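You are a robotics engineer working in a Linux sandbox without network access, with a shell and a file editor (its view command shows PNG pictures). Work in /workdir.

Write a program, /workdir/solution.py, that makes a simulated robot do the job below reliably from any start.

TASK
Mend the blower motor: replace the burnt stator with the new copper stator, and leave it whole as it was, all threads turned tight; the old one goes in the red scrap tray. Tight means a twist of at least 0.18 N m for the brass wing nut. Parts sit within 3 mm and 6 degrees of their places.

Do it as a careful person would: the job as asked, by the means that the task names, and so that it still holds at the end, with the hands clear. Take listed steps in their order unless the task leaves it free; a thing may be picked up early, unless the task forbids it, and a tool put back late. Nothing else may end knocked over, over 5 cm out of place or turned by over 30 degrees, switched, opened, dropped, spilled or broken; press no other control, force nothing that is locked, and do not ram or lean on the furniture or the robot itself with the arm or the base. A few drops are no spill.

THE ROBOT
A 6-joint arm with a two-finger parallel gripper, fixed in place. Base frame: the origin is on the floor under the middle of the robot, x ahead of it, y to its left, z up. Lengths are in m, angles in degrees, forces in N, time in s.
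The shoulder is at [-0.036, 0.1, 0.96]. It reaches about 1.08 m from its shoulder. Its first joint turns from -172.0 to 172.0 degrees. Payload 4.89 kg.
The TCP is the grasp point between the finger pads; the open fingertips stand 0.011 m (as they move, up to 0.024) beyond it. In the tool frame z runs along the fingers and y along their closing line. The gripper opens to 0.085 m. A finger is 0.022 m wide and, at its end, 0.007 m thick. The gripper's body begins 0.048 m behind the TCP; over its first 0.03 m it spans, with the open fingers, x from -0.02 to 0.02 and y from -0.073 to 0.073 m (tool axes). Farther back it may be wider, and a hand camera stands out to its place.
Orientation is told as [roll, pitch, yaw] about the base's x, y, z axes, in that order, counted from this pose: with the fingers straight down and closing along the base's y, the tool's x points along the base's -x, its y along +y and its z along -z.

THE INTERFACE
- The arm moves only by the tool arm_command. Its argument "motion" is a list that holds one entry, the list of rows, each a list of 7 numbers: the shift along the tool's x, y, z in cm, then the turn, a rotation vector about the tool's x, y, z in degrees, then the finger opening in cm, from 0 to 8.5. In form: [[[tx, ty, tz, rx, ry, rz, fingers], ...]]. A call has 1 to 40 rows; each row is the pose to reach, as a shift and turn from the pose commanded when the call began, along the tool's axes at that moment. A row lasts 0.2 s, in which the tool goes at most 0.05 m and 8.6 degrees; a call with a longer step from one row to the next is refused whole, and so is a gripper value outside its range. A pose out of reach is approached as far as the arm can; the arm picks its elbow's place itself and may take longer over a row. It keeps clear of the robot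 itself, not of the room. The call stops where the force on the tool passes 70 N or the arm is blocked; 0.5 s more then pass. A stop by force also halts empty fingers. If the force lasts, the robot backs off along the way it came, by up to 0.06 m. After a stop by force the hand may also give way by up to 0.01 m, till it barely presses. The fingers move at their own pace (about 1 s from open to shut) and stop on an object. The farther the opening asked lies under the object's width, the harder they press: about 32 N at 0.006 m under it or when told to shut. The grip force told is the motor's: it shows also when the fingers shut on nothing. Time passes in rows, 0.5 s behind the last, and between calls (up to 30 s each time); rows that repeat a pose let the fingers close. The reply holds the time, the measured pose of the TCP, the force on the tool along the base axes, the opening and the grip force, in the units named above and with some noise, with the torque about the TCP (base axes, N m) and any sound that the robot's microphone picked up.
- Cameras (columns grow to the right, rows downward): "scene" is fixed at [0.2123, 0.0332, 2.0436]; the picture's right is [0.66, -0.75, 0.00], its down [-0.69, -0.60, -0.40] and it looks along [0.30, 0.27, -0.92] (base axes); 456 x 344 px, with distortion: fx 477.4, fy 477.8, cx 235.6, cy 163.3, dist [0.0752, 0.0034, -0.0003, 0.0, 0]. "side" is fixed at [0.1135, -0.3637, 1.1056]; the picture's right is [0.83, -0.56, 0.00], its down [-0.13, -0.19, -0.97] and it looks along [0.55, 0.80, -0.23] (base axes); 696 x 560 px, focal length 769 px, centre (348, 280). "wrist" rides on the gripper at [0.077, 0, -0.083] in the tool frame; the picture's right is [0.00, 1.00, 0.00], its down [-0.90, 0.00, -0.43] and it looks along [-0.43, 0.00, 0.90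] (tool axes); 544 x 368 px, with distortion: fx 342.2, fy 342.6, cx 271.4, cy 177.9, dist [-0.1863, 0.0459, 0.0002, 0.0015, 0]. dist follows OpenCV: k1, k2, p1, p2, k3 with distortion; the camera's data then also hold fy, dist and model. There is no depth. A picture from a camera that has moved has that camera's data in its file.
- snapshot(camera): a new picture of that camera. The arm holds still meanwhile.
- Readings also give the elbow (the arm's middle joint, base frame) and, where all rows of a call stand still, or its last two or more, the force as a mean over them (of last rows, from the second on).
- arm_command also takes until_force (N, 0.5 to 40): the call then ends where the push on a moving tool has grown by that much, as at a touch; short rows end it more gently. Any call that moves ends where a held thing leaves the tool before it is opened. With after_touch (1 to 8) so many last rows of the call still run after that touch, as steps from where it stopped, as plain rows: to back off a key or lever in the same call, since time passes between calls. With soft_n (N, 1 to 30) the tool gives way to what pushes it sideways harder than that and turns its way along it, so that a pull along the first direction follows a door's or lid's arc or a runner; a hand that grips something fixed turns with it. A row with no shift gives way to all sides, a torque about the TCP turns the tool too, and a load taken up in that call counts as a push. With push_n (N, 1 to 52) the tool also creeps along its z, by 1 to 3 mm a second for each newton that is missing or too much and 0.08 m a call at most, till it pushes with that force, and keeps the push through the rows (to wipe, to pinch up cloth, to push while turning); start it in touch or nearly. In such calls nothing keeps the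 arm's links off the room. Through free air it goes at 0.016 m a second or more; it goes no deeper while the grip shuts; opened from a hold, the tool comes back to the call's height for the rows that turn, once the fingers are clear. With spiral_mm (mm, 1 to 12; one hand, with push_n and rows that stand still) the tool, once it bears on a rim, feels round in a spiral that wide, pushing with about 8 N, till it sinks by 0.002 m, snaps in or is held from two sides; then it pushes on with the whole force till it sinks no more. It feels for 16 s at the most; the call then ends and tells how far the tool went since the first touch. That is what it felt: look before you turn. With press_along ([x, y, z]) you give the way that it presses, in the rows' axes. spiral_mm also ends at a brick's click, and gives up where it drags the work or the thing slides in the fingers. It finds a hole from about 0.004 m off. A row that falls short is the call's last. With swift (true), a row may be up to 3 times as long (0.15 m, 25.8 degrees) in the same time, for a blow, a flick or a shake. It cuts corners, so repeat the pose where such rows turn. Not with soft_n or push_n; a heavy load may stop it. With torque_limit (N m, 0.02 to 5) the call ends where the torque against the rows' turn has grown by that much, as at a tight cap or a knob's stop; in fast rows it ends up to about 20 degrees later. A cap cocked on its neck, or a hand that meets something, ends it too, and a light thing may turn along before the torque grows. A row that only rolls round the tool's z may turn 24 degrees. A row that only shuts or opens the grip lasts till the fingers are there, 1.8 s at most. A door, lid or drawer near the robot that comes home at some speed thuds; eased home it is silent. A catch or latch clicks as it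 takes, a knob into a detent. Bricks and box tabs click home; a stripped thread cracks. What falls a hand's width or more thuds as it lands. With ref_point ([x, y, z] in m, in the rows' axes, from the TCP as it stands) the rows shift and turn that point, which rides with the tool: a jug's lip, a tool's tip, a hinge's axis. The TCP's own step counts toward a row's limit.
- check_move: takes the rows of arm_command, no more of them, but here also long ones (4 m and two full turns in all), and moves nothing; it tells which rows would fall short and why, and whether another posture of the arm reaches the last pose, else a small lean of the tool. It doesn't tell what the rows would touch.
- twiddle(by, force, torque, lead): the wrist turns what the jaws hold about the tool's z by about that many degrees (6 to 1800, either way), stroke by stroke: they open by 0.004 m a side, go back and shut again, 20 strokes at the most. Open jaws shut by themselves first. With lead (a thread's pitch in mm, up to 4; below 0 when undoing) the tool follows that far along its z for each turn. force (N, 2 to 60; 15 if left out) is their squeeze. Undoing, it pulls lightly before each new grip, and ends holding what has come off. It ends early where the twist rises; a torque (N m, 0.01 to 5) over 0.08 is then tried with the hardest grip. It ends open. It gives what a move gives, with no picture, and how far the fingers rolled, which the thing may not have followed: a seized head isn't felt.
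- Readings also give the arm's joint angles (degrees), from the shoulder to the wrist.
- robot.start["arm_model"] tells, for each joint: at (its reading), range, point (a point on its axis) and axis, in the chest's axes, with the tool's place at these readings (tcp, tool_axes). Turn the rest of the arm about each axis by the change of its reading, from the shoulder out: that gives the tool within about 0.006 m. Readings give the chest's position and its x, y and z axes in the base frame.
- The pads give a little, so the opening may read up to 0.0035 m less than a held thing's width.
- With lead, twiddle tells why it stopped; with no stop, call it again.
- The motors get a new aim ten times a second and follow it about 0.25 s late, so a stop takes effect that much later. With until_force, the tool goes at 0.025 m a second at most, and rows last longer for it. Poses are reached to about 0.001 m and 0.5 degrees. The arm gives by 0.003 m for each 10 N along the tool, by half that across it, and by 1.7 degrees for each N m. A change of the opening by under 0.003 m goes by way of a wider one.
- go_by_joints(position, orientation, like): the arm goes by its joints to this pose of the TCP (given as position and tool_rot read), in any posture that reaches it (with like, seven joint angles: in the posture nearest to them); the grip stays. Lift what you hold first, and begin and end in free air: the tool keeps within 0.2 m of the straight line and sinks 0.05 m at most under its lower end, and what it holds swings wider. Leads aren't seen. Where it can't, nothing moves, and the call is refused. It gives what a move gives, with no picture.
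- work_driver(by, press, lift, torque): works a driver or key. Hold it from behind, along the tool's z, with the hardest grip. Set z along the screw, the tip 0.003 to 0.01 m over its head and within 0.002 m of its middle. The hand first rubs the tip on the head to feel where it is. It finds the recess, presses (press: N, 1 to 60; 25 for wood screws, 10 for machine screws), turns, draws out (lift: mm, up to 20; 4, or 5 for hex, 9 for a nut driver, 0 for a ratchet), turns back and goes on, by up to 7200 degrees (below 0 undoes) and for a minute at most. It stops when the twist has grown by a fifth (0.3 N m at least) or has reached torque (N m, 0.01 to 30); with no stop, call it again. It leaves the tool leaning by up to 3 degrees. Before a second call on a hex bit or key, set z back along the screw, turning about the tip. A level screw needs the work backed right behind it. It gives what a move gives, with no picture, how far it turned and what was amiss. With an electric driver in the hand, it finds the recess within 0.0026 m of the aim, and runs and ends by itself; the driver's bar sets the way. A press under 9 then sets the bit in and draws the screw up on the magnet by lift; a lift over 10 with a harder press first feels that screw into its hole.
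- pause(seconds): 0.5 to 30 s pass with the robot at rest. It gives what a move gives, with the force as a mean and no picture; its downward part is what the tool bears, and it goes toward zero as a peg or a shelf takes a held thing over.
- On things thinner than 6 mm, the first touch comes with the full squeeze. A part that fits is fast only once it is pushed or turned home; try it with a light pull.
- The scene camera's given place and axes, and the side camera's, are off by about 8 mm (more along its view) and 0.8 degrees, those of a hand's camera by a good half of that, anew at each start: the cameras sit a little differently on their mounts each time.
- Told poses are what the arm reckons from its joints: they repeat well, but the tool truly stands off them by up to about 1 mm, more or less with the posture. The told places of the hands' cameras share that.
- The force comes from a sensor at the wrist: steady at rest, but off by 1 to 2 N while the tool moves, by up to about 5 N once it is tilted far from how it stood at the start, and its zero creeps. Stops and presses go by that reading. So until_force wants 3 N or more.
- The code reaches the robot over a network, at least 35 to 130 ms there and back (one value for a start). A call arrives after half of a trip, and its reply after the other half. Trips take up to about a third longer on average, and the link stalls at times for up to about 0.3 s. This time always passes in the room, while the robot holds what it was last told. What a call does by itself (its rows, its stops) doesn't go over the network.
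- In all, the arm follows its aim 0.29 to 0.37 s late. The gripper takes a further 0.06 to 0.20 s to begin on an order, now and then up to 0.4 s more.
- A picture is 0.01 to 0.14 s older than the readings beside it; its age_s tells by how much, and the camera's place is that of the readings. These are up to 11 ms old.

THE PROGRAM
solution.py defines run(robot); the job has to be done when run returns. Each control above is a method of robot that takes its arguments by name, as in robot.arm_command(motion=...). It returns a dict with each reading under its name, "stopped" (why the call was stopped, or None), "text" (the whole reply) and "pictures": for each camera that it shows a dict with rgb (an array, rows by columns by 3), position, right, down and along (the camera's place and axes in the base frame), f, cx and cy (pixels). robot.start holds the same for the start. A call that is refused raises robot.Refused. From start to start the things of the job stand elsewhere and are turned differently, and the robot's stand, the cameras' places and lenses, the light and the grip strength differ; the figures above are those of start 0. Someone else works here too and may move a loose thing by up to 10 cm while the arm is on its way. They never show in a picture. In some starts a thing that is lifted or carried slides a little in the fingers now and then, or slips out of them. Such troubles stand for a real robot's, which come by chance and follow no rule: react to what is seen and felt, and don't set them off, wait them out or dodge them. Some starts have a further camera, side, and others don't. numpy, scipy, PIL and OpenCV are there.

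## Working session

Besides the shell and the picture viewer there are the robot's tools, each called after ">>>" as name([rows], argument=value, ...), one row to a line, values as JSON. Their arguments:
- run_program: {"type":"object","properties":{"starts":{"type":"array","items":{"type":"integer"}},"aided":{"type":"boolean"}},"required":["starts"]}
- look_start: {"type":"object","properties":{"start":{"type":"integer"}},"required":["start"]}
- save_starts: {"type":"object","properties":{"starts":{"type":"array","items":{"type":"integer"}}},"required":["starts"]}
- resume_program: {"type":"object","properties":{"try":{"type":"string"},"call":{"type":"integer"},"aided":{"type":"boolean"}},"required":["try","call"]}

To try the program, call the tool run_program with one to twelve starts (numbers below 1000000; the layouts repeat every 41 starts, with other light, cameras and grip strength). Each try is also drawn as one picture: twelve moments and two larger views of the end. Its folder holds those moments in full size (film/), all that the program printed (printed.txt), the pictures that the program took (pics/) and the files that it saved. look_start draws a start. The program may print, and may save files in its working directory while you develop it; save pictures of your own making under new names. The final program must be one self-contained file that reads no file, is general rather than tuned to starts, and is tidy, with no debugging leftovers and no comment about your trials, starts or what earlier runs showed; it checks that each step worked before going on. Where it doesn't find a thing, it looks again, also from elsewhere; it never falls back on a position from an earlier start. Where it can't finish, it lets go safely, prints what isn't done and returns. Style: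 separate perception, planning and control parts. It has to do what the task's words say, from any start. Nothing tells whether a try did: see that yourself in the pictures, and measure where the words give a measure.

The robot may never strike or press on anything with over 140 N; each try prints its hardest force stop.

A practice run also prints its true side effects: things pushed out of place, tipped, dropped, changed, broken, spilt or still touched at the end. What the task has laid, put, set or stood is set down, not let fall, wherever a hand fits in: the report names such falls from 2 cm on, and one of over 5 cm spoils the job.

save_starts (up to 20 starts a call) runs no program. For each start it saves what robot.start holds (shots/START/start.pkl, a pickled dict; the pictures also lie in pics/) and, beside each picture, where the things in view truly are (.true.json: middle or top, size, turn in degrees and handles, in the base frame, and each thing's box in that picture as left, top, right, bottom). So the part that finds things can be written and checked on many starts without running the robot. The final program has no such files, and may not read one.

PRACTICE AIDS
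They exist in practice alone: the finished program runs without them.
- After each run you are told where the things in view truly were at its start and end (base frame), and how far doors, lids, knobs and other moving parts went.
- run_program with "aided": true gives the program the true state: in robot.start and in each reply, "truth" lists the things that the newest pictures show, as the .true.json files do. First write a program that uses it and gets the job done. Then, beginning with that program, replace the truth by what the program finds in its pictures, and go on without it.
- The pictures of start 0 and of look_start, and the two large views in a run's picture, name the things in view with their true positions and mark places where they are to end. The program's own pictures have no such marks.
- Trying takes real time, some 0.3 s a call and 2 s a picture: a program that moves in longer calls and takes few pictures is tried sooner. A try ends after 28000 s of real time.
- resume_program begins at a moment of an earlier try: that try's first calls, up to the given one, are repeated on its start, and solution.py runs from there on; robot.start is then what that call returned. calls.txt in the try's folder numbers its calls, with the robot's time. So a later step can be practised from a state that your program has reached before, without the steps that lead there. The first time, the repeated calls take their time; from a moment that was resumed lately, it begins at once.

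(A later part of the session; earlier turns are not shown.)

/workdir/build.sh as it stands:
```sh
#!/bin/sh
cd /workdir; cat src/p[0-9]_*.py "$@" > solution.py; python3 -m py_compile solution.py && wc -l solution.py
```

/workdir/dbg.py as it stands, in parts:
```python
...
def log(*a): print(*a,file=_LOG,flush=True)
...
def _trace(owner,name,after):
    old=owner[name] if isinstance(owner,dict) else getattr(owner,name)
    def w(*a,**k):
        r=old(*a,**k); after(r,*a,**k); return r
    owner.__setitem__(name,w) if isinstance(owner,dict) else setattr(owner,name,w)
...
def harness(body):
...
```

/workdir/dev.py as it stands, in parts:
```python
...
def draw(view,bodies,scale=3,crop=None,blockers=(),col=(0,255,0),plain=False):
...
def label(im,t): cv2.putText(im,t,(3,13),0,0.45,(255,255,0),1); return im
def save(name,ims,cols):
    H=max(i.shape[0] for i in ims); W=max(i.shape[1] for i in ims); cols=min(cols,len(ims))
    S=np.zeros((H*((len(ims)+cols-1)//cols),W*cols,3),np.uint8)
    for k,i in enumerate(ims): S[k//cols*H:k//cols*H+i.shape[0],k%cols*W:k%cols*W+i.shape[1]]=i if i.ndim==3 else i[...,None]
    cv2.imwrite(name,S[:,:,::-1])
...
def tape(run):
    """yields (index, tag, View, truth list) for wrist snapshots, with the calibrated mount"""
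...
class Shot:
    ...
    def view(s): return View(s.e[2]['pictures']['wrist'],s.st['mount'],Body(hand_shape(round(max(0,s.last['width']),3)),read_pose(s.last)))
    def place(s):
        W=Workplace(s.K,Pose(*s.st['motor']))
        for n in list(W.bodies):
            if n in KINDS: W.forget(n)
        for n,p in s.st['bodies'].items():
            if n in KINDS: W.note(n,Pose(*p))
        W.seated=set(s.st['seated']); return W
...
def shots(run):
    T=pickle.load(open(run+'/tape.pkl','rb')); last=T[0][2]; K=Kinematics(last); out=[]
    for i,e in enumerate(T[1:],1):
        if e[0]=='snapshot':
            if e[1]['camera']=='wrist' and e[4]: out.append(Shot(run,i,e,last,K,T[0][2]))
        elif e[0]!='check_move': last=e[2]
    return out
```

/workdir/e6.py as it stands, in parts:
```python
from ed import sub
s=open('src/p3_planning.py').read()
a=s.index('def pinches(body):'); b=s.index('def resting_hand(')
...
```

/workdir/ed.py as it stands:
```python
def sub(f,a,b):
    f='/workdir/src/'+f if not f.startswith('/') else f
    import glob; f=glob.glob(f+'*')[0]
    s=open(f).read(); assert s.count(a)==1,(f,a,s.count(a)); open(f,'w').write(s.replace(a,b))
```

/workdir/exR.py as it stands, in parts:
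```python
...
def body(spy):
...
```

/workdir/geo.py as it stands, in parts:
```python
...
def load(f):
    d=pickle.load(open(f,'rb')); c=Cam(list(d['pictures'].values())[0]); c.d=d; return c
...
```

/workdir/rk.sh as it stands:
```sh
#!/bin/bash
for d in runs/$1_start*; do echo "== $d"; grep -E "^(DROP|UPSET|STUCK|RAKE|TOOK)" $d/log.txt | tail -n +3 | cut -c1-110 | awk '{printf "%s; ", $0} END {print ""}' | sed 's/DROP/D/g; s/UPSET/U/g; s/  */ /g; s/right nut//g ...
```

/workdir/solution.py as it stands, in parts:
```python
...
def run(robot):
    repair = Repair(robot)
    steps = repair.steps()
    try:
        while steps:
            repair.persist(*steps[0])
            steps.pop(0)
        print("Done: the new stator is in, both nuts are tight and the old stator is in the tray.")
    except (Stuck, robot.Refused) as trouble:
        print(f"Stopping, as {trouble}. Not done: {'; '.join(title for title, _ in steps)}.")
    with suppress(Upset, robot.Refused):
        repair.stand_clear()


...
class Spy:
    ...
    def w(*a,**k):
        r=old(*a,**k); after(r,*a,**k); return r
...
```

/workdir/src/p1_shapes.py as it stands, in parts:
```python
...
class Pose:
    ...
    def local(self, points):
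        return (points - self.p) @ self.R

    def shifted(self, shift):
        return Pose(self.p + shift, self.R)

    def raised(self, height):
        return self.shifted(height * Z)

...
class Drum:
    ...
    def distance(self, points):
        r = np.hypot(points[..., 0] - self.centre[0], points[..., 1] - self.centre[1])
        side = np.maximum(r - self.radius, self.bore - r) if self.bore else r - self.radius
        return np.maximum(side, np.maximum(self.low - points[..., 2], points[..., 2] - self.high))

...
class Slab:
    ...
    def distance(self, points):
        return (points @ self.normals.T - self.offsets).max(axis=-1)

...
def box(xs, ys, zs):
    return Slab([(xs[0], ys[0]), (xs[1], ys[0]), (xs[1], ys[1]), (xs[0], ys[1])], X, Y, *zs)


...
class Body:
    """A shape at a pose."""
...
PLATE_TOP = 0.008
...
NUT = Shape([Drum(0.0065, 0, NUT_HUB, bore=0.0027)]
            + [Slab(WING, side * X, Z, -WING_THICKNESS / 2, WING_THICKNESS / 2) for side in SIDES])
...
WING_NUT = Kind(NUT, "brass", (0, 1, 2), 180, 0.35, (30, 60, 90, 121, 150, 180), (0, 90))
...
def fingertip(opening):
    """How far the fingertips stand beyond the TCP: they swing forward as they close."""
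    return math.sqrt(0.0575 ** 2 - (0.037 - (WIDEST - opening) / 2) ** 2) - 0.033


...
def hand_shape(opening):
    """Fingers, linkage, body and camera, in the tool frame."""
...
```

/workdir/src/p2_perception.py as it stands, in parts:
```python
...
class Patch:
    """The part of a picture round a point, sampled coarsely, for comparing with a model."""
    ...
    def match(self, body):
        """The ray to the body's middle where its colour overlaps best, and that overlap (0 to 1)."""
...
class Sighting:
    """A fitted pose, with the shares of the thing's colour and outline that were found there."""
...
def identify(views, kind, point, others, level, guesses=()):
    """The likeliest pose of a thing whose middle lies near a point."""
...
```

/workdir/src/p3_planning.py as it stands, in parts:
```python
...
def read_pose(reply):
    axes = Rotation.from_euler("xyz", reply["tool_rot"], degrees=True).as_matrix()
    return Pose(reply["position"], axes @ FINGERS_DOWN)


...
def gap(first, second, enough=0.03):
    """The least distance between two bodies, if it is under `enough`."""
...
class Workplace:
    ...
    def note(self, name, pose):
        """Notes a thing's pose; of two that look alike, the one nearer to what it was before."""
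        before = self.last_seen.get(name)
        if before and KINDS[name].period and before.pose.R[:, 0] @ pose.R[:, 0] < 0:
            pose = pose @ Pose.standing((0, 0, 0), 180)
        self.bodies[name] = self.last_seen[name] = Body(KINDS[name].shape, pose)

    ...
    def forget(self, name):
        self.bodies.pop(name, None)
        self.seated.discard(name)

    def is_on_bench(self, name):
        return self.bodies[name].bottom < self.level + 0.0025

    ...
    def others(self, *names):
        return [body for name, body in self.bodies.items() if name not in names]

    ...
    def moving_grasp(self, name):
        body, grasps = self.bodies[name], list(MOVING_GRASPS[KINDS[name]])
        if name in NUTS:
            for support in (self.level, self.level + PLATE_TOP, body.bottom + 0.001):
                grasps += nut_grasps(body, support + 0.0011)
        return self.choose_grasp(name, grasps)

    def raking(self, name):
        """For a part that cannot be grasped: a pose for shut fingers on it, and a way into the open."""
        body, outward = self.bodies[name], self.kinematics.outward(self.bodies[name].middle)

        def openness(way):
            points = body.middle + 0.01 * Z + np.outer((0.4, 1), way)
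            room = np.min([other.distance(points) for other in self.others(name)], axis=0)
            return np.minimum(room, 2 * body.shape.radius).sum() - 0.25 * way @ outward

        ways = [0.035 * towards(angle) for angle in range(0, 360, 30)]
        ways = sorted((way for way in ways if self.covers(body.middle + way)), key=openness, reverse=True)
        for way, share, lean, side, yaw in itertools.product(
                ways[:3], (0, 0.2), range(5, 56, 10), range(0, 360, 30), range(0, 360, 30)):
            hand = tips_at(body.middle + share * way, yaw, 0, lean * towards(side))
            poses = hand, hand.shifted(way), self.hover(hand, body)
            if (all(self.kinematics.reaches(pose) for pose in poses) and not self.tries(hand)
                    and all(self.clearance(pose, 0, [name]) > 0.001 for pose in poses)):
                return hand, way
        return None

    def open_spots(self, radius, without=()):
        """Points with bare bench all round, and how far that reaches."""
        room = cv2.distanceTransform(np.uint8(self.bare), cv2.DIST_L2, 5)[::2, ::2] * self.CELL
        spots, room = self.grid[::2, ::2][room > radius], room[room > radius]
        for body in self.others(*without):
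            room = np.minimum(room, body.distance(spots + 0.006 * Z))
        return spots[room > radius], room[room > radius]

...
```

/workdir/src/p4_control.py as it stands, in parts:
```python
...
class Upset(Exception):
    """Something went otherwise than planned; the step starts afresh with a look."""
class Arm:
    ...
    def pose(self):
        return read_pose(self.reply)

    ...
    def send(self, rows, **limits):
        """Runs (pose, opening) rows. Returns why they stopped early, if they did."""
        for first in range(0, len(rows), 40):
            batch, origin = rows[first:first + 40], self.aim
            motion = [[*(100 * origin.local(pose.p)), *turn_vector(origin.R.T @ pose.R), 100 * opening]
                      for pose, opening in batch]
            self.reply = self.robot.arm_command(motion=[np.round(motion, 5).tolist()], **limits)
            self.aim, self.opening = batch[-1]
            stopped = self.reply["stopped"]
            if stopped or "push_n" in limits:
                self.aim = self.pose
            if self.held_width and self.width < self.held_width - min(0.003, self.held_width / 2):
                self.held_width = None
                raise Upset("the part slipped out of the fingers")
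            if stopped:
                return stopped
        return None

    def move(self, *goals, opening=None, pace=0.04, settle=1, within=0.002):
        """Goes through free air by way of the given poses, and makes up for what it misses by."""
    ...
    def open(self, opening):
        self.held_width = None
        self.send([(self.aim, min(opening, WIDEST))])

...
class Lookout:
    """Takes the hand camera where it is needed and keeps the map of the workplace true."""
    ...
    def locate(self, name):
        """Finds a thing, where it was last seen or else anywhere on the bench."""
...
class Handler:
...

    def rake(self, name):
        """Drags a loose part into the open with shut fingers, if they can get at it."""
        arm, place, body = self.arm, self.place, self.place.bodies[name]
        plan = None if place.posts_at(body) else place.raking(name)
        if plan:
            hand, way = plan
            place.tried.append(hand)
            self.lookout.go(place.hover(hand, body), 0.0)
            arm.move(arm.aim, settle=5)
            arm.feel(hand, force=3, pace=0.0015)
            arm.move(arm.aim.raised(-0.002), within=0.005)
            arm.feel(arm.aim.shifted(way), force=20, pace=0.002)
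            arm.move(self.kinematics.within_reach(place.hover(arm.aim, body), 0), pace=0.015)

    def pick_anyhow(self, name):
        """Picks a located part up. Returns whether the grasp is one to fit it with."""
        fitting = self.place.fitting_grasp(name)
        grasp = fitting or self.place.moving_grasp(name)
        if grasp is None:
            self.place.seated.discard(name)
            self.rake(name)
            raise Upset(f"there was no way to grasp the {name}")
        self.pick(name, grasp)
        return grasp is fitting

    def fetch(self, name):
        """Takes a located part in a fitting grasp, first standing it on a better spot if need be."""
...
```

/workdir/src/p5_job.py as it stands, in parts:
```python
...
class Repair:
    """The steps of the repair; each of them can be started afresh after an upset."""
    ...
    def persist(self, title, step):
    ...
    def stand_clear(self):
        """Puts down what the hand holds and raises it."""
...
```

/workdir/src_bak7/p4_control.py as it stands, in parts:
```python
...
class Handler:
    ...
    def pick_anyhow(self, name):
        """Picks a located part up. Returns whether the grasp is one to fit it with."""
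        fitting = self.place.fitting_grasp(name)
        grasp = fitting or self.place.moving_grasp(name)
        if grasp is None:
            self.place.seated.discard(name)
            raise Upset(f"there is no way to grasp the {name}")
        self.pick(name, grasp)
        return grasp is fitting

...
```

>>> run_program(starts=[0,3,7,12,15,22], aided=false)

```text
start 0: the program ran to its end; ended at 607 s after 270 calls; force stops 0; side effects: none; picture: runs/035_start0/film.png
truly, at the start (base frame, m): new copper stator middle [0.73, 0.301, 0.754], turned -39.0 degrees; motor rotor middle [0.68, 0.43, 0.818], turned -90.0 degrees; motor end shield middle [0.68, 0.43, 0.821], turned -90.0 degrees; brass wing nut middle [0.68, 0.477, 0.837], turned -90.0 degrees; brass wing nut middle [0.68, 0.383, 0.837], turned -90.0 degrees; burnt stator middle [0.68, 0.43, 0.797], turned -90.0 degrees; motor scrap top [0.59, 0.155, 0.739], turned -94.0 degrees
truly, at the end (base frame, m): new copper stator middle [0.73, 0.301, 0.754], turned -39.0 degrees; motor rotor middle [0.68, 0.43, 0.818], turned -90.0 degrees; motor end shield middle [0.68, 0.43, 0.822], turned -90.0 degrees; brass wing nut middle [0.68, 0.477, 0.837], turned -90.0 degrees; brass wing nut middle [0.56, 0.372, 0.743], turned -26.0 degrees; burnt stator middle [0.68, 0.43, 0.797], turned -90.0 degrees; motor scrap top [0.59, 0.155, 0.739], turned -94.0 degrees; red scrap tray middle [0.59, 0.155, 0.749], turned -94.0 degrees; rotor block middle [0.765, 0.595, 0.747], turned -90.0 degrees; blower motor leaflet middle [0.938, 0.429, 0.868], turned -92.0 degrees; green plug middle [0.677, -0.039, 0.741], turned -90.0 degrees
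['ok', 'ok', 'ok', 'ok', 'ok']
calls 270 t 606.6 cpu 58

start 3: the program ran to its end; ended at 492 s after 151 calls; force stops 0; side effects: none; picture: runs/035_start3/film.png
truly, at the start (base frame, m): new copper stator middle [0.771, 0.366, 0.754], turned -65.0 degrees; motor rotor middle [0.73, 0.48, 0.818], turned -90.0 degrees; motor end shield middle [0.73, 0.48, 0.821], turned -90.0 degrees; brass wing nut middle [0.73, 0.527, 0.837], turned -90.0 degrees; brass wing nut middle [0.73, 0.433, 0.837], turned -90.0 degrees; burnt stator middle [0.73, 0.48, 0.797], turned -90.0 degrees; motor scrap top [0.695, 0.205, 0.739], turned -117.0 degrees
truly, at the end (base frame, m): new copper stator middle [0.771, 0.366, 0.754], turned -65.0 degrees; motor rotor middle [0.73, 0.48, 0.818], turned -90.0 degrees; motor end shield middle [0.73, 0.48, 0.822], turned -90.0 degrees; brass wing nut middle [0.73, 0.527, 0.837], turned -90.0 degrees; brass wing nut middle [0.681, 0.468, 0.751], turned -99.0 degrees; burnt stator middle [0.73, 0.48, 0.797], turned -90.0 degrees; motor scrap top [0.695, 0.205, 0.739], turned -117.0 degrees; blower motor leaflet middle [0.969, 0.557, 0.868], turned -90.0 degrees; rotor block middle [0.815, 0.645, 0.747], turned -90.0 degrees; red scrap tray middle [0.695, 0.205, 0.749], turned -117.0 degrees
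['ok', 'STUCK']
calls 151 t 491.7 cpu 140

start 7: the program ran to its end; ended at 692 s after 251 calls; force stops 0; side effects: none; picture: runs/035_start7/film.png
truly, at the start (base frame, m): new copper stator middle [0.902, -0.04, 0.754], turned 106.0 degrees; motor rotor middle [0.83, 0.08, 0.818], turned -90.0 degrees; motor end shield middle [0.83, 0.08, 0.821], turned -90.0 degrees; brass wing nut middle [0.83, 0.127, 0.837], turned -90.0 degrees; brass wing nut middle [0.83, 0.033, 0.837], turned -90.0 degrees; burnt stator middle [0.83, 0.08, 0.797], turned -90.0 degrees; motor scrap top [0.751, -0.181, 0.739], turned -79.0 degrees; red scrap tray middle [0.751, -0.181, 0.749], turned -79.0 degrees
truly, at the end (base frame, m): new copper stator middle [0.904, -0.047, 0.754], turned 106.0 degrees; motor rotor middle [0.83, 0.08, 0.818], turned -90.0 degrees; motor end shield middle [0.83, 0.08, 0.822], turned -90.0 degrees; brass wing nut middle [0.83, 0.127, 0.837], turned -90.0 degrees; brass wing nut middle [0.897, -0.004, 0.744], turned 169.0 degrees; burnt stator middle [0.83, 0.08, 0.797], turned -90.0 degrees; motor scrap top [0.751, -0.181, 0.739], turned -79.0 degrees; blower motor leaflet middle [1.085, 0.047, 0.868], turned -91.0 degrees; red scrap tray middle [0.751, -0.181, 0.749], turned -79.0 degrees; rotor block middle [0.915, 0.245, 0.747], turned -90.0 degrees; green plug middle [0.827, -0.389, 0.741], turned -90.0 degrees
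['ok', 'ok', 'ok', 'ok', 'STUCK']
calls 251 t 691.7 cpu 174

start 12: the program ran to its end; ended at 503 s after 229 calls; force stops 0; side effects: none; picture: runs/035_start12/film.png
truly, at the start (base frame, m): new copper stator middle [0.598, 0.369, 0.754], turned 165.0 degrees; motor rotor middle [0.68, 0.48, 0.818], turned -90.0 degrees; motor end shield middle [0.68, 0.48, 0.821], turned -90.0 degrees; brass wing nut middle [0.68, 0.527, 0.837], turned -90.0 degrees; brass wing nut middle [0.68, 0.433, 0.837], turned -90.0 degrees; burnt stator middle [0.68, 0.48, 0.797], turned -90.0 degrees; motor scrap top [0.695, 0.19, 0.739], turned -81.0 degrees
truly, at the end (base frame, m): new copper stator middle [0.598, 0.369, 0.754], turned 165.0 degrees; motor rotor middle [0.68, 0.48, 0.818], turned -90.0 degrees; motor end shield middle [0.68, 0.48, 0.822], turned -90.0 degrees; brass wing nut middle [0.68, 0.527, 0.837], turned -90.0 degrees; brass wing nut middle [0.657, 0.622, 0.743], turned 56.0 degrees; burnt stator middle [0.68, 0.48, 0.797], turned -90.0 degrees; motor scrap top [0.695, 0.19, 0.739], turned -81.0 degrees; rotor block middle [0.765, 0.645, 0.747], turned -90.0 degrees; blower motor leaflet middle [0.941, 0.468, 0.868], turned -91.0 degrees
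['ok', 'ok', 'ok', 'ok', 'ok']
calls 229 t 502.9 cpu 26

start 15: the program ran to its end; ended at 844 s after 311 calls; force stops 0; side effects: none; picture: runs/035_start15/film.png
truly, at the start (base frame, m): new copper stator middle [0.799, -0.362, 0.754], turned 147.0 degrees; motor rotor middle [0.714, -0.318, 0.818], turned -135.0 degrees; motor end shield middle [0.714, -0.318, 0.821], turned -135.0 degrees; brass wing nut middle [0.747, -0.285, 0.837], turned -135.0 degrees; brass wing nut middle [0.681, -0.351, 0.837], turned -135.0 degrees; burnt stator middle [0.714, -0.318, 0.797], turned -135.0 degrees; motor scrap top [0.547, -0.506, 0.739], turned -158.0 degrees; green lead middle [0.293, -0.597, 0.738]; green plug middle [0.381, -0.648, 0.741], turned -135.0 degrees; green plug middle [0.344, -0.684, 0.741], turned -135.0 degrees; red scrap tray middle [0.547, -0.506, 0.749], turned -158.0 degrees; red plug middle [0.282, -0.747, 0.741], turned -135.0 degrees; red lead middle [0.194, -0.696, 0.738]; red plug middle [0.245, -0.783, 0.741], turned -135.0 degrees
truly, at the end (base frame, m): new copper stator middle [0.799, -0.362, 0.754], turned 147.0 degrees; motor rotor middle [0.714, -0.318, 0.818], turned -135.0 degrees; motor end shield middle [0.714, -0.318, 0.822], turned -135.0 degrees; brass wing nut middle [0.747, -0.285, 0.837], turned -135.0 degrees; brass wing nut middle [0.766, -0.334, 0.758], turned -1.0 degrees; burnt stator middle [0.714, -0.318, 0.797], turned -135.0 degrees; motor scrap top [0.547, -0.506, 0.739], turned -158.0 degrees; blower motor leaflet middle [0.891, -0.501, 0.868], turned -133.0 degrees; rotor block middle [0.891, -0.261, 0.747], turned -135.0 degrees; red scrap tray middle [0.547, -0.506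, 0.749], turned -158.0 degrees
['ok', 'ok', 'ok', 'ok', 'STUCK']
calls 311 t 843.9 cpu 208

start 22: the program ran to its end; ended at 1104 s after 506 calls; force stops 0; side effects: none; picture: runs/035_start22/film.png
truly, at the start (base frame, m): new copper stator middle [0.695, 0.343, 0.754], turned -116.0 degrees; motor rotor middle [0.73, 0.48, 0.818], turned -90.0 degrees; motor end shield middle [0.73, 0.48, 0.821], turned -90.0 degrees; brass wing nut middle [0.73, 0.527, 0.837], turned -90.0 degrees; brass wing nut middle [0.73, 0.433, 0.837], turned -90.0 degrees; burnt stator middle [0.73, 0.48, 0.797], turned -90.0 degrees; motor scrap top [0.72, 0.187, 0.739], turned -85.0 degrees
truly, at the end (base frame, m): new copper stator middle [0.695, 0.343, 0.754], turned -116.0 degrees; motor rotor middle [0.73, 0.48, 0.818], turned -90.0 degrees; motor end shield middle [0.73, 0.48, 0.822], turned -90.0 degrees; brass wing nut middle [0.73, 0.527, 0.837], turned -90.0 degrees; brass wing nut middle [0.608, 0.43, 0.743], turned -54.0 degrees; burnt stator middle [0.73, 0.48, 0.797], turned -90.0 degrees; motor scrap top [0.72, 0.187, 0.739], turned -85.0 degrees; red scrap tray middle [0.72, 0.187, 0.749], turned -85.0 degrees; rotor block middle [0.815, 0.645, 0.747], turned -90.0 degrees; blower motor leaflet middle [0.966, 0.465, 0.868], turned -90.0 degrees
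['ok', 'ok', 'ok', 'ok', 'ok']
calls 506 t 1103.7 cpu 117
```

```bash
cd /workdir; ./rk.sh 035
```

```text
== runs/035_start0
D 76 [.48 .15 0.101]; T 15 15; T 0 0; D 115 [-.19 .46 .9 ]; T 0 88; T 15 74; T 0 0; D 170 [-.11 .54 .98]; T 15 15; T 0 0; D 226 [.49 .3 .89]; T 15 15; T 0 0; 
== runs/035_start12
D 75 [.24 .43 .92]; T 15 85; T 15 75; T 0 0; D 130 [ .42 -.27 .99]; T 15 75; T 0 0; D 167 [.26 .42 .93]; T 0 0; D 187 [.02 .51 .99]; T 8 82; T 0 0; 
== runs/035_start15
D 81 [.42 .31 .84]; U 92 the is not where it was; T 8 8; T 0 0; D 130 [.25 .47 .92]; T 0 89; T 22 64; T 0 0; D 187 [ .24 -.44 .99]; T 15 15; T 0 0; D 225 [-.16 .51 .99]; RAKE [-.27 .54 .2 ] tilt 166 None; U 266 noway; RAKE [-.22 .5 .19] tilt 152 None; U 272 noway; RAKE [-.22 .49 .18] tilt 151 None; U 278 noway; RAKE [-.22 .5 .19] tilt 152 None; U 284 noway; RAKE [-.22 .5 .19] tilt 152 None; U 290 noway; RAKE [-.22 .5 .19] tilt 151 None; U 296 noway; RAKE [-.22 .5 .19] tilt 150 None; U 302 noway; RAKE [-.21 .5 .19] tilt 149 None; U 308 noway; STUCK 308 the same step goes wrong again and again; 
== runs/035_start22
D 81 [ .21 -.46 .86]; U 94 met; U 104 met; U 114 met; U 124 met; U 134 met; U 144 met; T 0 89; T 15 77; T 0 0; D 199 [.36 .4 .88]; T 15 15; T 0 0; D 236 [-.44 -.21 .99]; U 279 missed; U 325 missed; U 341 missed; U 391 missed; U 405 missed; T 15 15; T 0 0; D 465 [.41 .34 .96]; T 15 15; T 0 0; 
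== runs/035_start3
D 79 [ .09 -.52 .94]; RAKE [ .05 -.43 .15] tilt 0 ('lean 45', ([-0. , -.35; U 94 noway; RAKE [ .06 -.44 .12] tilt 122 None; U 100 noway; RAKE [ .06 -.44 .13] tilt 125 ('lean 35', ([-0. , -.35; U 112 noway; RAKE [ .08 -.41 .16] tilt 0 None; U 118 noway; RAKE [ .05 -.44 .15] tilt 141 ('lean 55', ([-0. , -.35; U 130 noway; RAKE [ .07 -.44 .11] tilt 123 None; U 136 noway; RAKE [ .09 -.43 .12] tilt 124 None; U 142 noway; RAKE [ .07 -.44 .15] tilt 104 None; U 148 noway; STUCK 148 the same step goes wrong again and again; 
== runs/035_start7
D 75 [-.05 .56 0.101]; RAKE [-.09 .48 .15] tilt 0 None; U 96 noway; T 15 15; T 0 0; D 132 [ .5 -.23 .98]; T 15 76; T 0 0; D 169 [-.42 .3 .98]; T 0 0; D 189 [.49 .25 .89]; U 206 missed; RAKE [.85 .67 .08] tilt 171 None; U 212 noway; RAKE [.85 .67 .08] tilt 176 None; U 218 noway; RAKE [.85 .67 .08] tilt 177 None; U 224 noway; RAKE [.85 .67 .08] tilt 177 None; U 230 noway; RAKE [.85 .67 .08] tilt 177 None; U 236 noway; RAKE [.85 .67 .08] tilt 177 None; U 242 noway; RAKE [.85 .67 .08] tilt 177 None; U 248 noway; STUCK 248 the same step goes wrong again and again; 
```

```bash
cd /workdir && cat > t54.py <<'E'
exec(open('dev.py').read())
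ims=[]
for a in sys.argv[2:]:
    run,idx=a.split(':'); S={s.i:s for s in shots('runs/'+run)}
    for i in map(int,idx.split(',')):
        while i not in S or 'right nut' not in S[i].st['bodies']: i+=1
        s=S[i]; W=s.place(); b=W.bodies['right nut']; crop=int(sys.argv[1])
        ims.append(label(draw(s.view(),[b],150/crop,crop,blockers=W.others('right nut')),s.id))
save('v/a.png',ims,5)
E
python3 t54.py 60 035_start3:83,85,97,99,103 035_start15:269,271 035_start7:200,215,217 035_start22:88,90,92,275,277; grep -E "^IDENT|^JUDGE" runs/035_start22/log.txt | sed -n 7,14p | cut -c1-100; sed -n '/^DROP 81/,/^UPSET 104/p' runs/035_start22/log.txt | grep "pick.feel" | cut -c1-170
```

```text
IDENT 100 left nut ov 0.73 ed 0.57 
JUDGE 102 left nut ov 0.67 ed 0.61 
IDENT 110 left nut ov 0.73 ed 0.58 
JUDGE 112 left nut ov 0.69 ed 0.52 
IDENT 120 left nut ov 0.75 ed 0.56 
JUDGE 122 left nut ov 0.69 ed 0.48 
IDENT 130 left nut ov 0.74 ed 0.59 
JUDGE 132 left nut ov 0.67 ed 0.69 
  94 t222 pick_anyhow.pick.feel 10 until=4 0.6468 0.3985 0.768 | 0.0 -22.7 111.1 F -1.6 0.9 0.1 Tz -0.06 w 0.0382 0.0 stopped in row 10: the force on the tool changed by 
  104 t242 pick_anyhow.pick.feel 11 until=4 0.6473 0.3965 0.7677 | 0.0 29.9 -69.1 F -2.0 1.0 0.7 Tz -0.09 w 0.0382 0.2 stopped in row 11: the force on the tool changed by
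```

View /workdir/v/a.png

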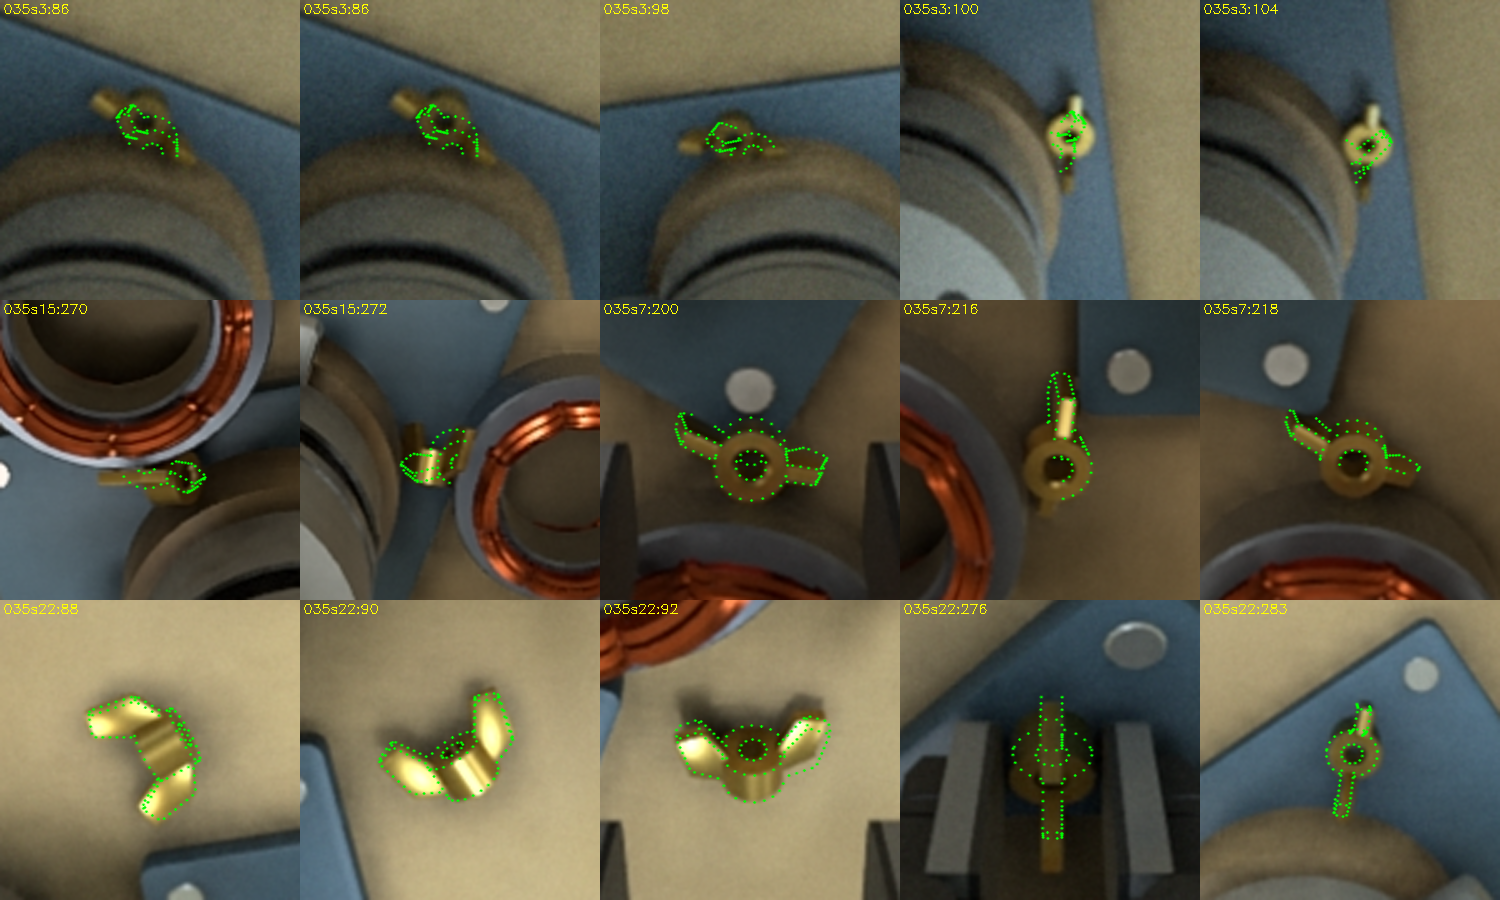

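```bash
cd /workdir && cat > t55.py <<'E'
exec(open('dev.py').read())
T=pickle.load(open('runs/035_start22/tape.pkl','rb')); S={s.i:s for s in shots('runs/035_start22')}
for shot,call in ((92,94),(102,104),(112,114),(122,124)):
    W=S[shot].place(); h=read_pose(T[call][2]); hb=Body(hand_shape(round(T[call][2]['width'],3)),h); n=W.bodies['right nut']
    print(call,'bottom %.4f'%(hb.bottom-W.level),{k:round(gap(hb,b),4) for k,b in W.bodies.items() if gap(hb,b)<0.02},'nut tilt %.0f'%n.pose.tilt,W.motor.local(n.middle).round(3),[W.motor.local(h@(0,s*0.0226,fingertip(0.038))).round(3) for s in (1,-1)])
E
python3 t55.py; sed -n '/^DROP 236/,/^DROP 465/p' runs/035_start22/log.txt | grep -E "grip.open|^IDENT|^UPSET" | tail -22 | cut -c1-150 | grep -B1 -E "grip.open" | grep -v "^--" | head -12
```

```text
94 bottom 0.0082 {'base': np.float64(0.0002), 'end shield': np.float64(0.0087), 'new stator': np.float64(0.0083), 'right nut': np.float64(0.0027)} nut tilt 89 [ 0.072 -0.088  0.007] [array([ 0.081, -0.108,  0.012]), array([ 0.065, -0.066,  0.012])]
104 bottom 0.0079 {'base': np.float64(0.0002), 'end shield': np.float64(0.0131), 'new stator': np.float64(0.0055), 'right nut': np.float64(0.0034)} nut tilt 89 [ 0.072 -0.088  0.007] [array([ 0.064, -0.066,  0.013]), array([ 0.081, -0.109,  0.013])]
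114 bottom 0.0079 {'base': np.float64(0.0005), 'end shield': np.float64(0.0184), 'tray': np.float64(0.011), 'new stator': np.float64(0.0019), 'right nut': np.float64(0.0027)} nut tilt 88 [ 0.072 -0.089  0.007] [array([ 0.081, -0.109,  0.015]), array([ 0.065, -0.066,  0.015])]
124 bottom 0.0079 {'base': np.float64(0.0002), 'end shield': np.float64(0.0091), 'new stator': np.float64(0.012), 'right nut': np.float64(0.0028)} nut tilt 89 [ 0.072 -0.088  0.007] [array([ 0.081, -0.108,  0.011]), array([ 0.065, -0.066,  0.011])]
IDENT 383 left nut ov 0.36 ed 0.82 
  390 t858 take.grip.open 1  0.6851 0.528 0.7695 | 0.1 -15.1 -47.2 F 0.15 0.29 1.2 Tz 0.0 w 0.0129 29.8  
IDENT 397 left nut ov 0.36 ed 0.83 
  404 t886 take.grip.open 1  0.68 0.5342 0.7707 | 0.1 -30.0 -47.1 F 1.13 -0.02 2.07 Tz -0.04 w 0.0129 29.8  
IDENT 437 left nut ov 0.58 ed 0.74 
  444 t974 take.grip.open 1  0.6831 0.5317 0.7777 | -0.2 14.8 132.5 F 0.77 -0.21 1.19 Tz 0.0 w 0.0031 25.8  
IDENT 454 left nut ov 0.84 ed 0.66 
  461 t1007 take.grip.open 1  0.6092 0.5395 0.7685 | 0.0 0.0 -47.5 F -0.19 -0.45 0.44 Tz 0.0 w 0.0031 25.6  
```

```bash
cd /workdir && python3 - <<'E'
from ed import sub
sub('p1','box((-0.0795, 0.0795), (-0.0595, 0.0595), (0, PLATE_TOP))','box((-0.0805, 0.0805), (-0.0605, 0.0605), (0, PLATE_TOP))')
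sub('p3','cost += 200 * max(0.0, 0.008 - room)','cost += np.interp(room, (0, 0.001, 0.008), (6, 1.4, 0))')
sub('p3','''    def is_on_bench(self, name):
        return self.bodies[name].bottom < self.level + 0.0025''','''    def is_out_of_the_way(self, name):
        """Whether a part lies on the bench or on the motor's plate."""
        return self.bodies[name].bottom < self.level + PLATE_TOP + 0.0025''')
sub('p4','''        """Takes a located part to a free spot, unless it is on the bench already."""
        if not self.place.is_on_bench(name):''','''        """Takes a located part to a free spot, unless it is out of the way already."""
        if not self.place.is_out_of_the_way(name):''')
sub('p5','ATTEMPTS = 8','ATTEMPTS = 12')
sub('p2','''    overlaps = [Patch(view, kind, body.middle, others, 0).match(body)[1] for view in views]
    return Sighting(pose, float(np.mean(overlaps)), edges)''','''    overlap = float(np.mean([Patch(view, kind, body.middle, others, 0).match(body)[1] for view in views]))
    if kind is WING_NUT:
        sunk = -min(other.distance(pose @ NUT.corners).min() for other in others)
        overlap -= 60 * max(0.0, sunk - 0.002)
    return Sighting(pose, overlap, edges)''')
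E
cat > t56.py <<'E'
exec(open('dev.py').read())
ims=[]
for run,pairs in (('035_start3',[(84,86),(96,98),(98,100),(102,104)]),('035_start15',[(270,272)]),('034_start15',[(282,284)])):
    S={s.i:s for s in shots('runs/'+run)}
    ex=[i for i in S if S[i].tag.endswith('examine') and i>80]
    for a,b in pairs:
        a=min(i for i in ex if i>=a); b=min(i for i in ex if i>a)
        W=S[b].place(); n=W.bodies['right nut']; W.forget('right nut'); vs=[S[a].view(),S[b].view()]
        r=identify(vs,WING_NUT,n.middle,W.others(),W.level,[n.pose]); B=Body(NUT,r.pose); W.note('right nut',r.pose)
        print(run,a,b,W.motor.local(B.middle).round(3),'tilt %.0f ov %.2f ed %.2f'%(r.pose.tilt,r.overlap,r.edges),W.moving_grasp('right nut') is not None)
        ims+=[draw(v,[B],2.5,50,blockers=W.others('right nut')) for v in vs]
save('v/a.png',ims,6)
E
python3 t56.py
```

```text
035_start3 86 88 [ 0.009 -0.047  0.014] tilt 77 ov 0.68 ed 0.43 False
035_start3 98 100 [ 0.004 -0.044  0.016] tilt 22 ov 0.48 ed 0.56 False
035_start3 98 100 [ 0.004 -0.044  0.016] tilt 22 ov 0.48 ed 0.56 False
035_start3 104 106 [ 0.008 -0.042  0.013] tilt 80 ov 0.74 ed 0.51 False
035_start15 270 272 [-0.023  0.054  0.02 ] tilt 90 ov 0.72 ed 0.58 False
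034_start15 283 285 [-0.023  0.051  0.011] tilt 121 ov 0.46 ed 0.61 False
```

View /workdir/v/a.png

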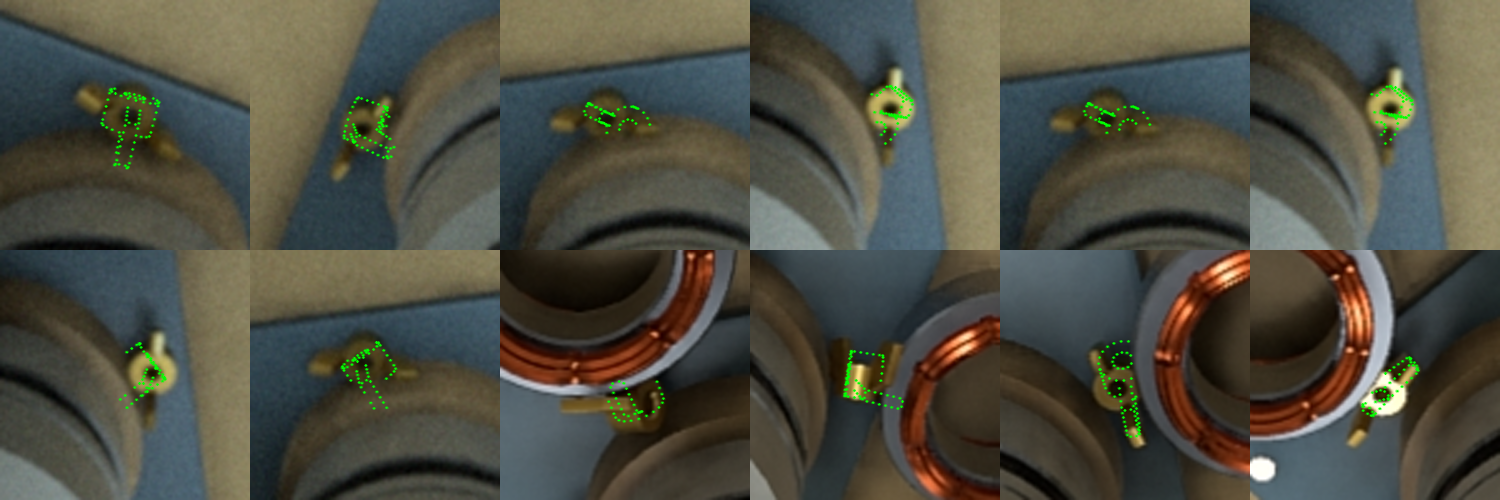

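```bash
cd /workdir && python3 - <<'E'
from ed import sub
sub('p2','''    overlap = float(np.mean([Patch(view, kind, body.middle, others, 0).match(body)[1] for view in views]))
    if kind is WING_NUT:
        sunk = -min(other.distance(pose @ NUT.corners).min() for other in others)
        overlap -= 60 * max(0.0, sunk - 0.002)
    return Sighting(pose, overlap, edges)''','''    overlaps = [Patch(view, kind, body.middle, others, 0).match(body)[1] for view in views]
    return Sighting(pose, float(np.mean(overlaps)), edges)''')
E
cat > exT.py <<'E'


_trace(Workplace,'raking',lambda r,s,n: log('RAKE',n,s.motor.local(s.bodies[n].middle).round(3),'tilt %.0f'%s.bodies[n].pose.tilt,r and ('lean %.0f'%(180-r[0].tilt),(r[1]@s.motor.R).round(3))))
def body(spy):
    J=Repair(spy); J.arm.move(J.arm.aim.raised(0.12).shifted(np.array([-0.08,-0.08,0])))
    Lookout.locate0=Lookout.locate; Lookout.locate=lambda s,n: None if n=='new stator' else s.locate0(n)
    J.persist('survey',J.lookout.survey); name='left nut'; H=J.handler; W=J.place; W.forget(name); W.forget('new stator')
    def get(): J.lookout.locate(name); H.fetch(name)
    J.ATTEMPTS=5
    J.persist('get',get); print('got'); J.stand_clear()
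run=harness(body)
E
./build.sh dbg.py exT.py; sed -n '357,360p' runs/033_start24/calls.txt | cut -c1-100
```

```text
2233 solution.py
357 819.8 s arm_command
358 822.9 s arm_command
359 825.2 s arm_command
360 825.2 s snapshot
```

>>> resume_program(try="runs/033_start24", call=358, aided=true)

```text
start 24: the program ran to its end; ended at 1025 s after 73 calls; force stops 0; side effects: none; picture: runs/036_start24/film.png
truly, at the start (base frame, m): new copper stator middle [0.801, 0.398, 0.754], turned -94.0 degrees; motor rotor middle [0.73, 0.53, 0.818], turned -90.0 degrees; motor end shield middle [0.73, 0.53, 0.821], turned -90.0 degrees; brass wing nut middle [0.73, 0.577, 0.837], turned -90.0 degrees; brass wing nut middle [0.73, 0.483, 0.837], turned -90.0 degrees; burnt stator middle [0.73, 0.53, 0.797], turned -90.0 degrees; motor scrap top [0.661, 0.376, 0.739], turned -116.0 degrees; green lead middle [0.63, 0.035, 0.738]; green plug middle [0.727, 0.061, 0.741], turned -90.0 degrees; green plug middle [0.727, 0.009, 0.741], turned -90.0 degrees; red lead middle [0.629, -0.105, 0.738]; red scrap tray middle [0.661, 0.376, 0.749], turned -116.0 degrees; red plug middle [0.727, -0.079, 0.741], turned -90.0 degrees
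truly, at the end (base frame, m): new copper stator middle [0.73, 0.53, 0.797], turned -89.0 degrees; motor rotor middle [0.73, 0.53, 0.818], turned -94.0 degrees; motor end shield middle [0.73, 0.53, 0.821], turned -90.0 degrees; brass wing nut middle [0.739, 0.583, 0.751], turned -37.0 degrees; brass wing nut middle [0.73, 0.483, 0.841], turned 86.0 degrees; burnt stator middle [0.662, 0.376, 0.758], turned 178.0 degrees; motor scrap top [0.661, 0.376, 0.739], turned -116.0 degrees; rotor block middle [0.815, 0.695, 0.747], turned -90.0 degrees; blower motor leaflet middle [0.965, 0.556, 0.868], turned -90.0 degrees; red scrap tray middle [0.661, 0.376, 0.749], turned -116.0 degrees
get: there was no way to grasp the left nut; starting the step again
get: there was no way to grasp the left nut; starting the step again
get: there was no way to grasp the left nut; starting the step again
get: there was no way to grasp the left nut; starting the step again
get: there was no way to grasp the left nut; starting the step again
.persist('get',get); print('got'); J.stand_clear()
    ~~~~~~~~~^^^^^^^^^^^
  File "solution.py", line 2211, in _p
    def _p(s,title,step): log('STEP',title,'call',Spy.n,'t',Spy.last['time_s']); return _persist(s,title,step)
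                                                                                        ~~~~~~~~^^^^^^^^^^^^^^
  File "solution.py", line 1949, in persist
    raise Stuck("the same step goes wrong again and again")
<run_path>.Stuck: the same step goes wrong again and again

calls 72 t 1025.4 cpu 73
```

```bash
cd /workdir && grep -A7 "^RAKE" runs/036_start24/log.txt | grep -E "RAKE|feel|rake.move" | cut -c1-135 | head -24
```

```text
RAKE left nut [-0.06  -0.001  0.017] tilt 0 ('lean 45', array([-0.03 , -0.017,  0.   ]))
  44 t936 pick_anyhow.rake.move 6  0.6894 0.6125 0.7978 | -40.7 -20.5 37.7 F 1.82 2.52 -2.17 Tz -0.33 w 0.0 34.7  
  45 t941 pick_anyhow.rake.feel 28 until=3 0.7091 0.6011 0.7735 | -40.7 -20.5 37.7 F 1.3 3.4 -2.6 Tz -0.31 w 0.0 35.5 stopped in row 26
  46 t942 pick_anyhow.rake.move 2  0.7091 0.6013 0.773 | -40.7 -20.5 37.7 F 1.7 3.3 -2.0 Tz -0.37 w 0.0 35.3  
  47 t947 pick_anyhow.rake.feel 20 until=20 0.6917 0.6314 0.7724 | -40.7 -20.5 37.7 F 2.4 2.5 -2.6 Tz -0.35 w 0.0 35.5  
  48 t949 pick_anyhow.rake.move 5  0.67 0.6435 0.7979 | -40.7 -20.5 37.7 F 1.8 3.2 -2.5 Tz -0.37 w 0.0 35.0  
RAKE left nut [-0.047  0.011  0.014] tilt 29 None
  56 t980 _p.recover.feel 12 until=20 0.736 0.6006 0.9089 | -0.3 0.2 -123.4 F 0.0 -0.3 -0.5 Tz 0.01 w 0.0848 0.0  
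RAKE left nut [-0.053  0.009  0.017] tilt 0 None
  62 t1000 _p.recover.feel 12 until=20 0.719 0.5924 0.9326 | 0.1 0.1 -35.0 F -0.3 -0.3 -0.8 Tz 0.01 w 0.0848 0.0  
RAKE left nut [-0.053  0.009  0.017] tilt 0 None
  68 t1020 _p.recover.feel 12 until=20 0.7369 0.5889 0.9352 | -0.4 0.0 -124.3 F 0.6 -0.1 -0.1 Tz 0.01 w 0.0848 0.0  
RAKE left nut [-0.053  0.009  0.017] tilt 0 None
```

```bash
cd /workdir && python3 - <<'E'
import re
from ed import sub
p3=open('src/p3_planning.py').read()
a=p3.index('    def raking(self, name):'); b=p3.index('    def open_spots(')
open('src/p3_planning.py','w').write(p3[:a]+p3[b:])
p4=open('src/p4_control.py').read()
a=p4.index('    def rake(self, name):'); b=p4.index('    def pick_anyhow(')
open('src/p4_control.py','w').write(p4[:a]+p4[b:])
sub('p4','''            self.rake(name)
            raise Upset(f"there was no way to grasp the {name}")''','''            raise Upset(f"there is no way to grasp the {name}")''')
sub('p4','''            self.reply = self.robot.arm_command(motion=[np.round(motion, 5).tolist()], **limits)
''','''            try:
                self.reply = self.robot.arm_command(motion=[np.round(motion, 5).tolist()], **limits)
            except self.robot.Refused as refusal:
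                raise Upset(f"a move was refused ({refusal})") from refusal
''')
sub('p5','''    except (Stuck, robot.Refused) as trouble:
        print(f"Stopping, as {trouble}. Not done: {'; '.join(title for title, _ in steps)}.")
    with suppress(Upset, robot.Refused):''','''    except Exception as trouble:  # whatever it is, the hand must still let go safely
        print(f"Stopping: {trouble}. Not done: {'; '.join(title for title, _ in steps)}.")
    with suppress(Upset):''')
E
./build.sh; cat > lint.py <<'E'
import ast,re,collections
s=open('solution.py').read(); t=ast.parse(s)
used=collections.Counter()
for n in ast.walk(t):
    if isinstance(n,ast.Name) and isinstance(n.ctx,ast.Load): used[n.id]+=1
    if isinstance(n,ast.Attribute) and isinstance(n.ctx,ast.Load): used[n.attr]+=1
defs=set()
for n in ast.walk(t):
    if isinstance(n,(ast.FunctionDef,ast.ClassDef)): defs.add(n.name)
    if isinstance(n,ast.Name) and isinstance(n.ctx,ast.Store): defs.add(n.id)
    if isinstance(n,ast.Attribute) and isinstance(n.ctx,ast.Store): defs.add(n.attr)
    if isinstance(n,(ast.Import,ast.ImportFrom)): defs|={(a.asname or a.name) for a in n.names}
print('unused',sorted(d for d in defs if not used[d] and not d.startswith('_')))
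import builtins
args={a.arg for n in ast.walk(t) if isinstance(n,ast.arguments) for a in n.args+n.kwonlyargs+[x for x in (n.vararg,n.kwarg) if x]}|{n.name for n in ast.walk(t) if isinstance(n,ast.ExceptHandler)}
print('undefined',{n.id for n in ast.walk(t) if isinstance(n,ast.Name) and n.id not in defs|args and not hasattr(builtins,n.id)})
for f in ast.walk(t):
    if isinstance(f,ast.FunctionDef):
        names={n.id for n in ast.walk(f) if isinstance(n,ast.Name) and isinstance(n.ctx,ast.Load)}
        loc={n.id for n in ast.walk(f) if isinstance(n,ast.Name) and isinstance(n.ctx,ast.Store)}
        un=[a for a in [x.arg for x in f.args.args]+sorted(loc) if a not in names and a not in('self','_')]
        if un: print('unused in',f.name,un)
        ds=f.args.defaults; an=[a.arg for a in f.args.args if a.arg!='self']
        calls=[c for c in ast.walk(t) if isinstance(c,ast.Call) and (getattr(c.func,'id',None)==f.name or getattr(c.func,'attr',None)==f.name)]
        for k,a in enumerate(an):
            if k>=len(an)-len(ds) and calls and not any(len(c.args)>k or any(isinstance(x,ast.Starred) for x in c.args) or any(w.arg in(a,None) for w in c.keywords) for c in calls): print('never passed',f.name,a)
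L=s.split('\n'); print('lines',len(L),{w:sum(len(l)>w for l in L) for w in (100,105,110)})
E
python3 lint.py
```

```text
2105 solution.py
unused ['NUT_HEIGHT', 'brass', 'burnt', 'run']
undefined set()
never passed motor_hints cell
never passed colour_hints most
never passed gap enough
unused in outline ['eye']
never passed open_spots without
never passed placing without
never passed twist readings
never passed look_at pitch
never passed sweep step
never passed scrap_old_stator name
lines 2106 {100: 48, 105: 11, 110: 1}
```

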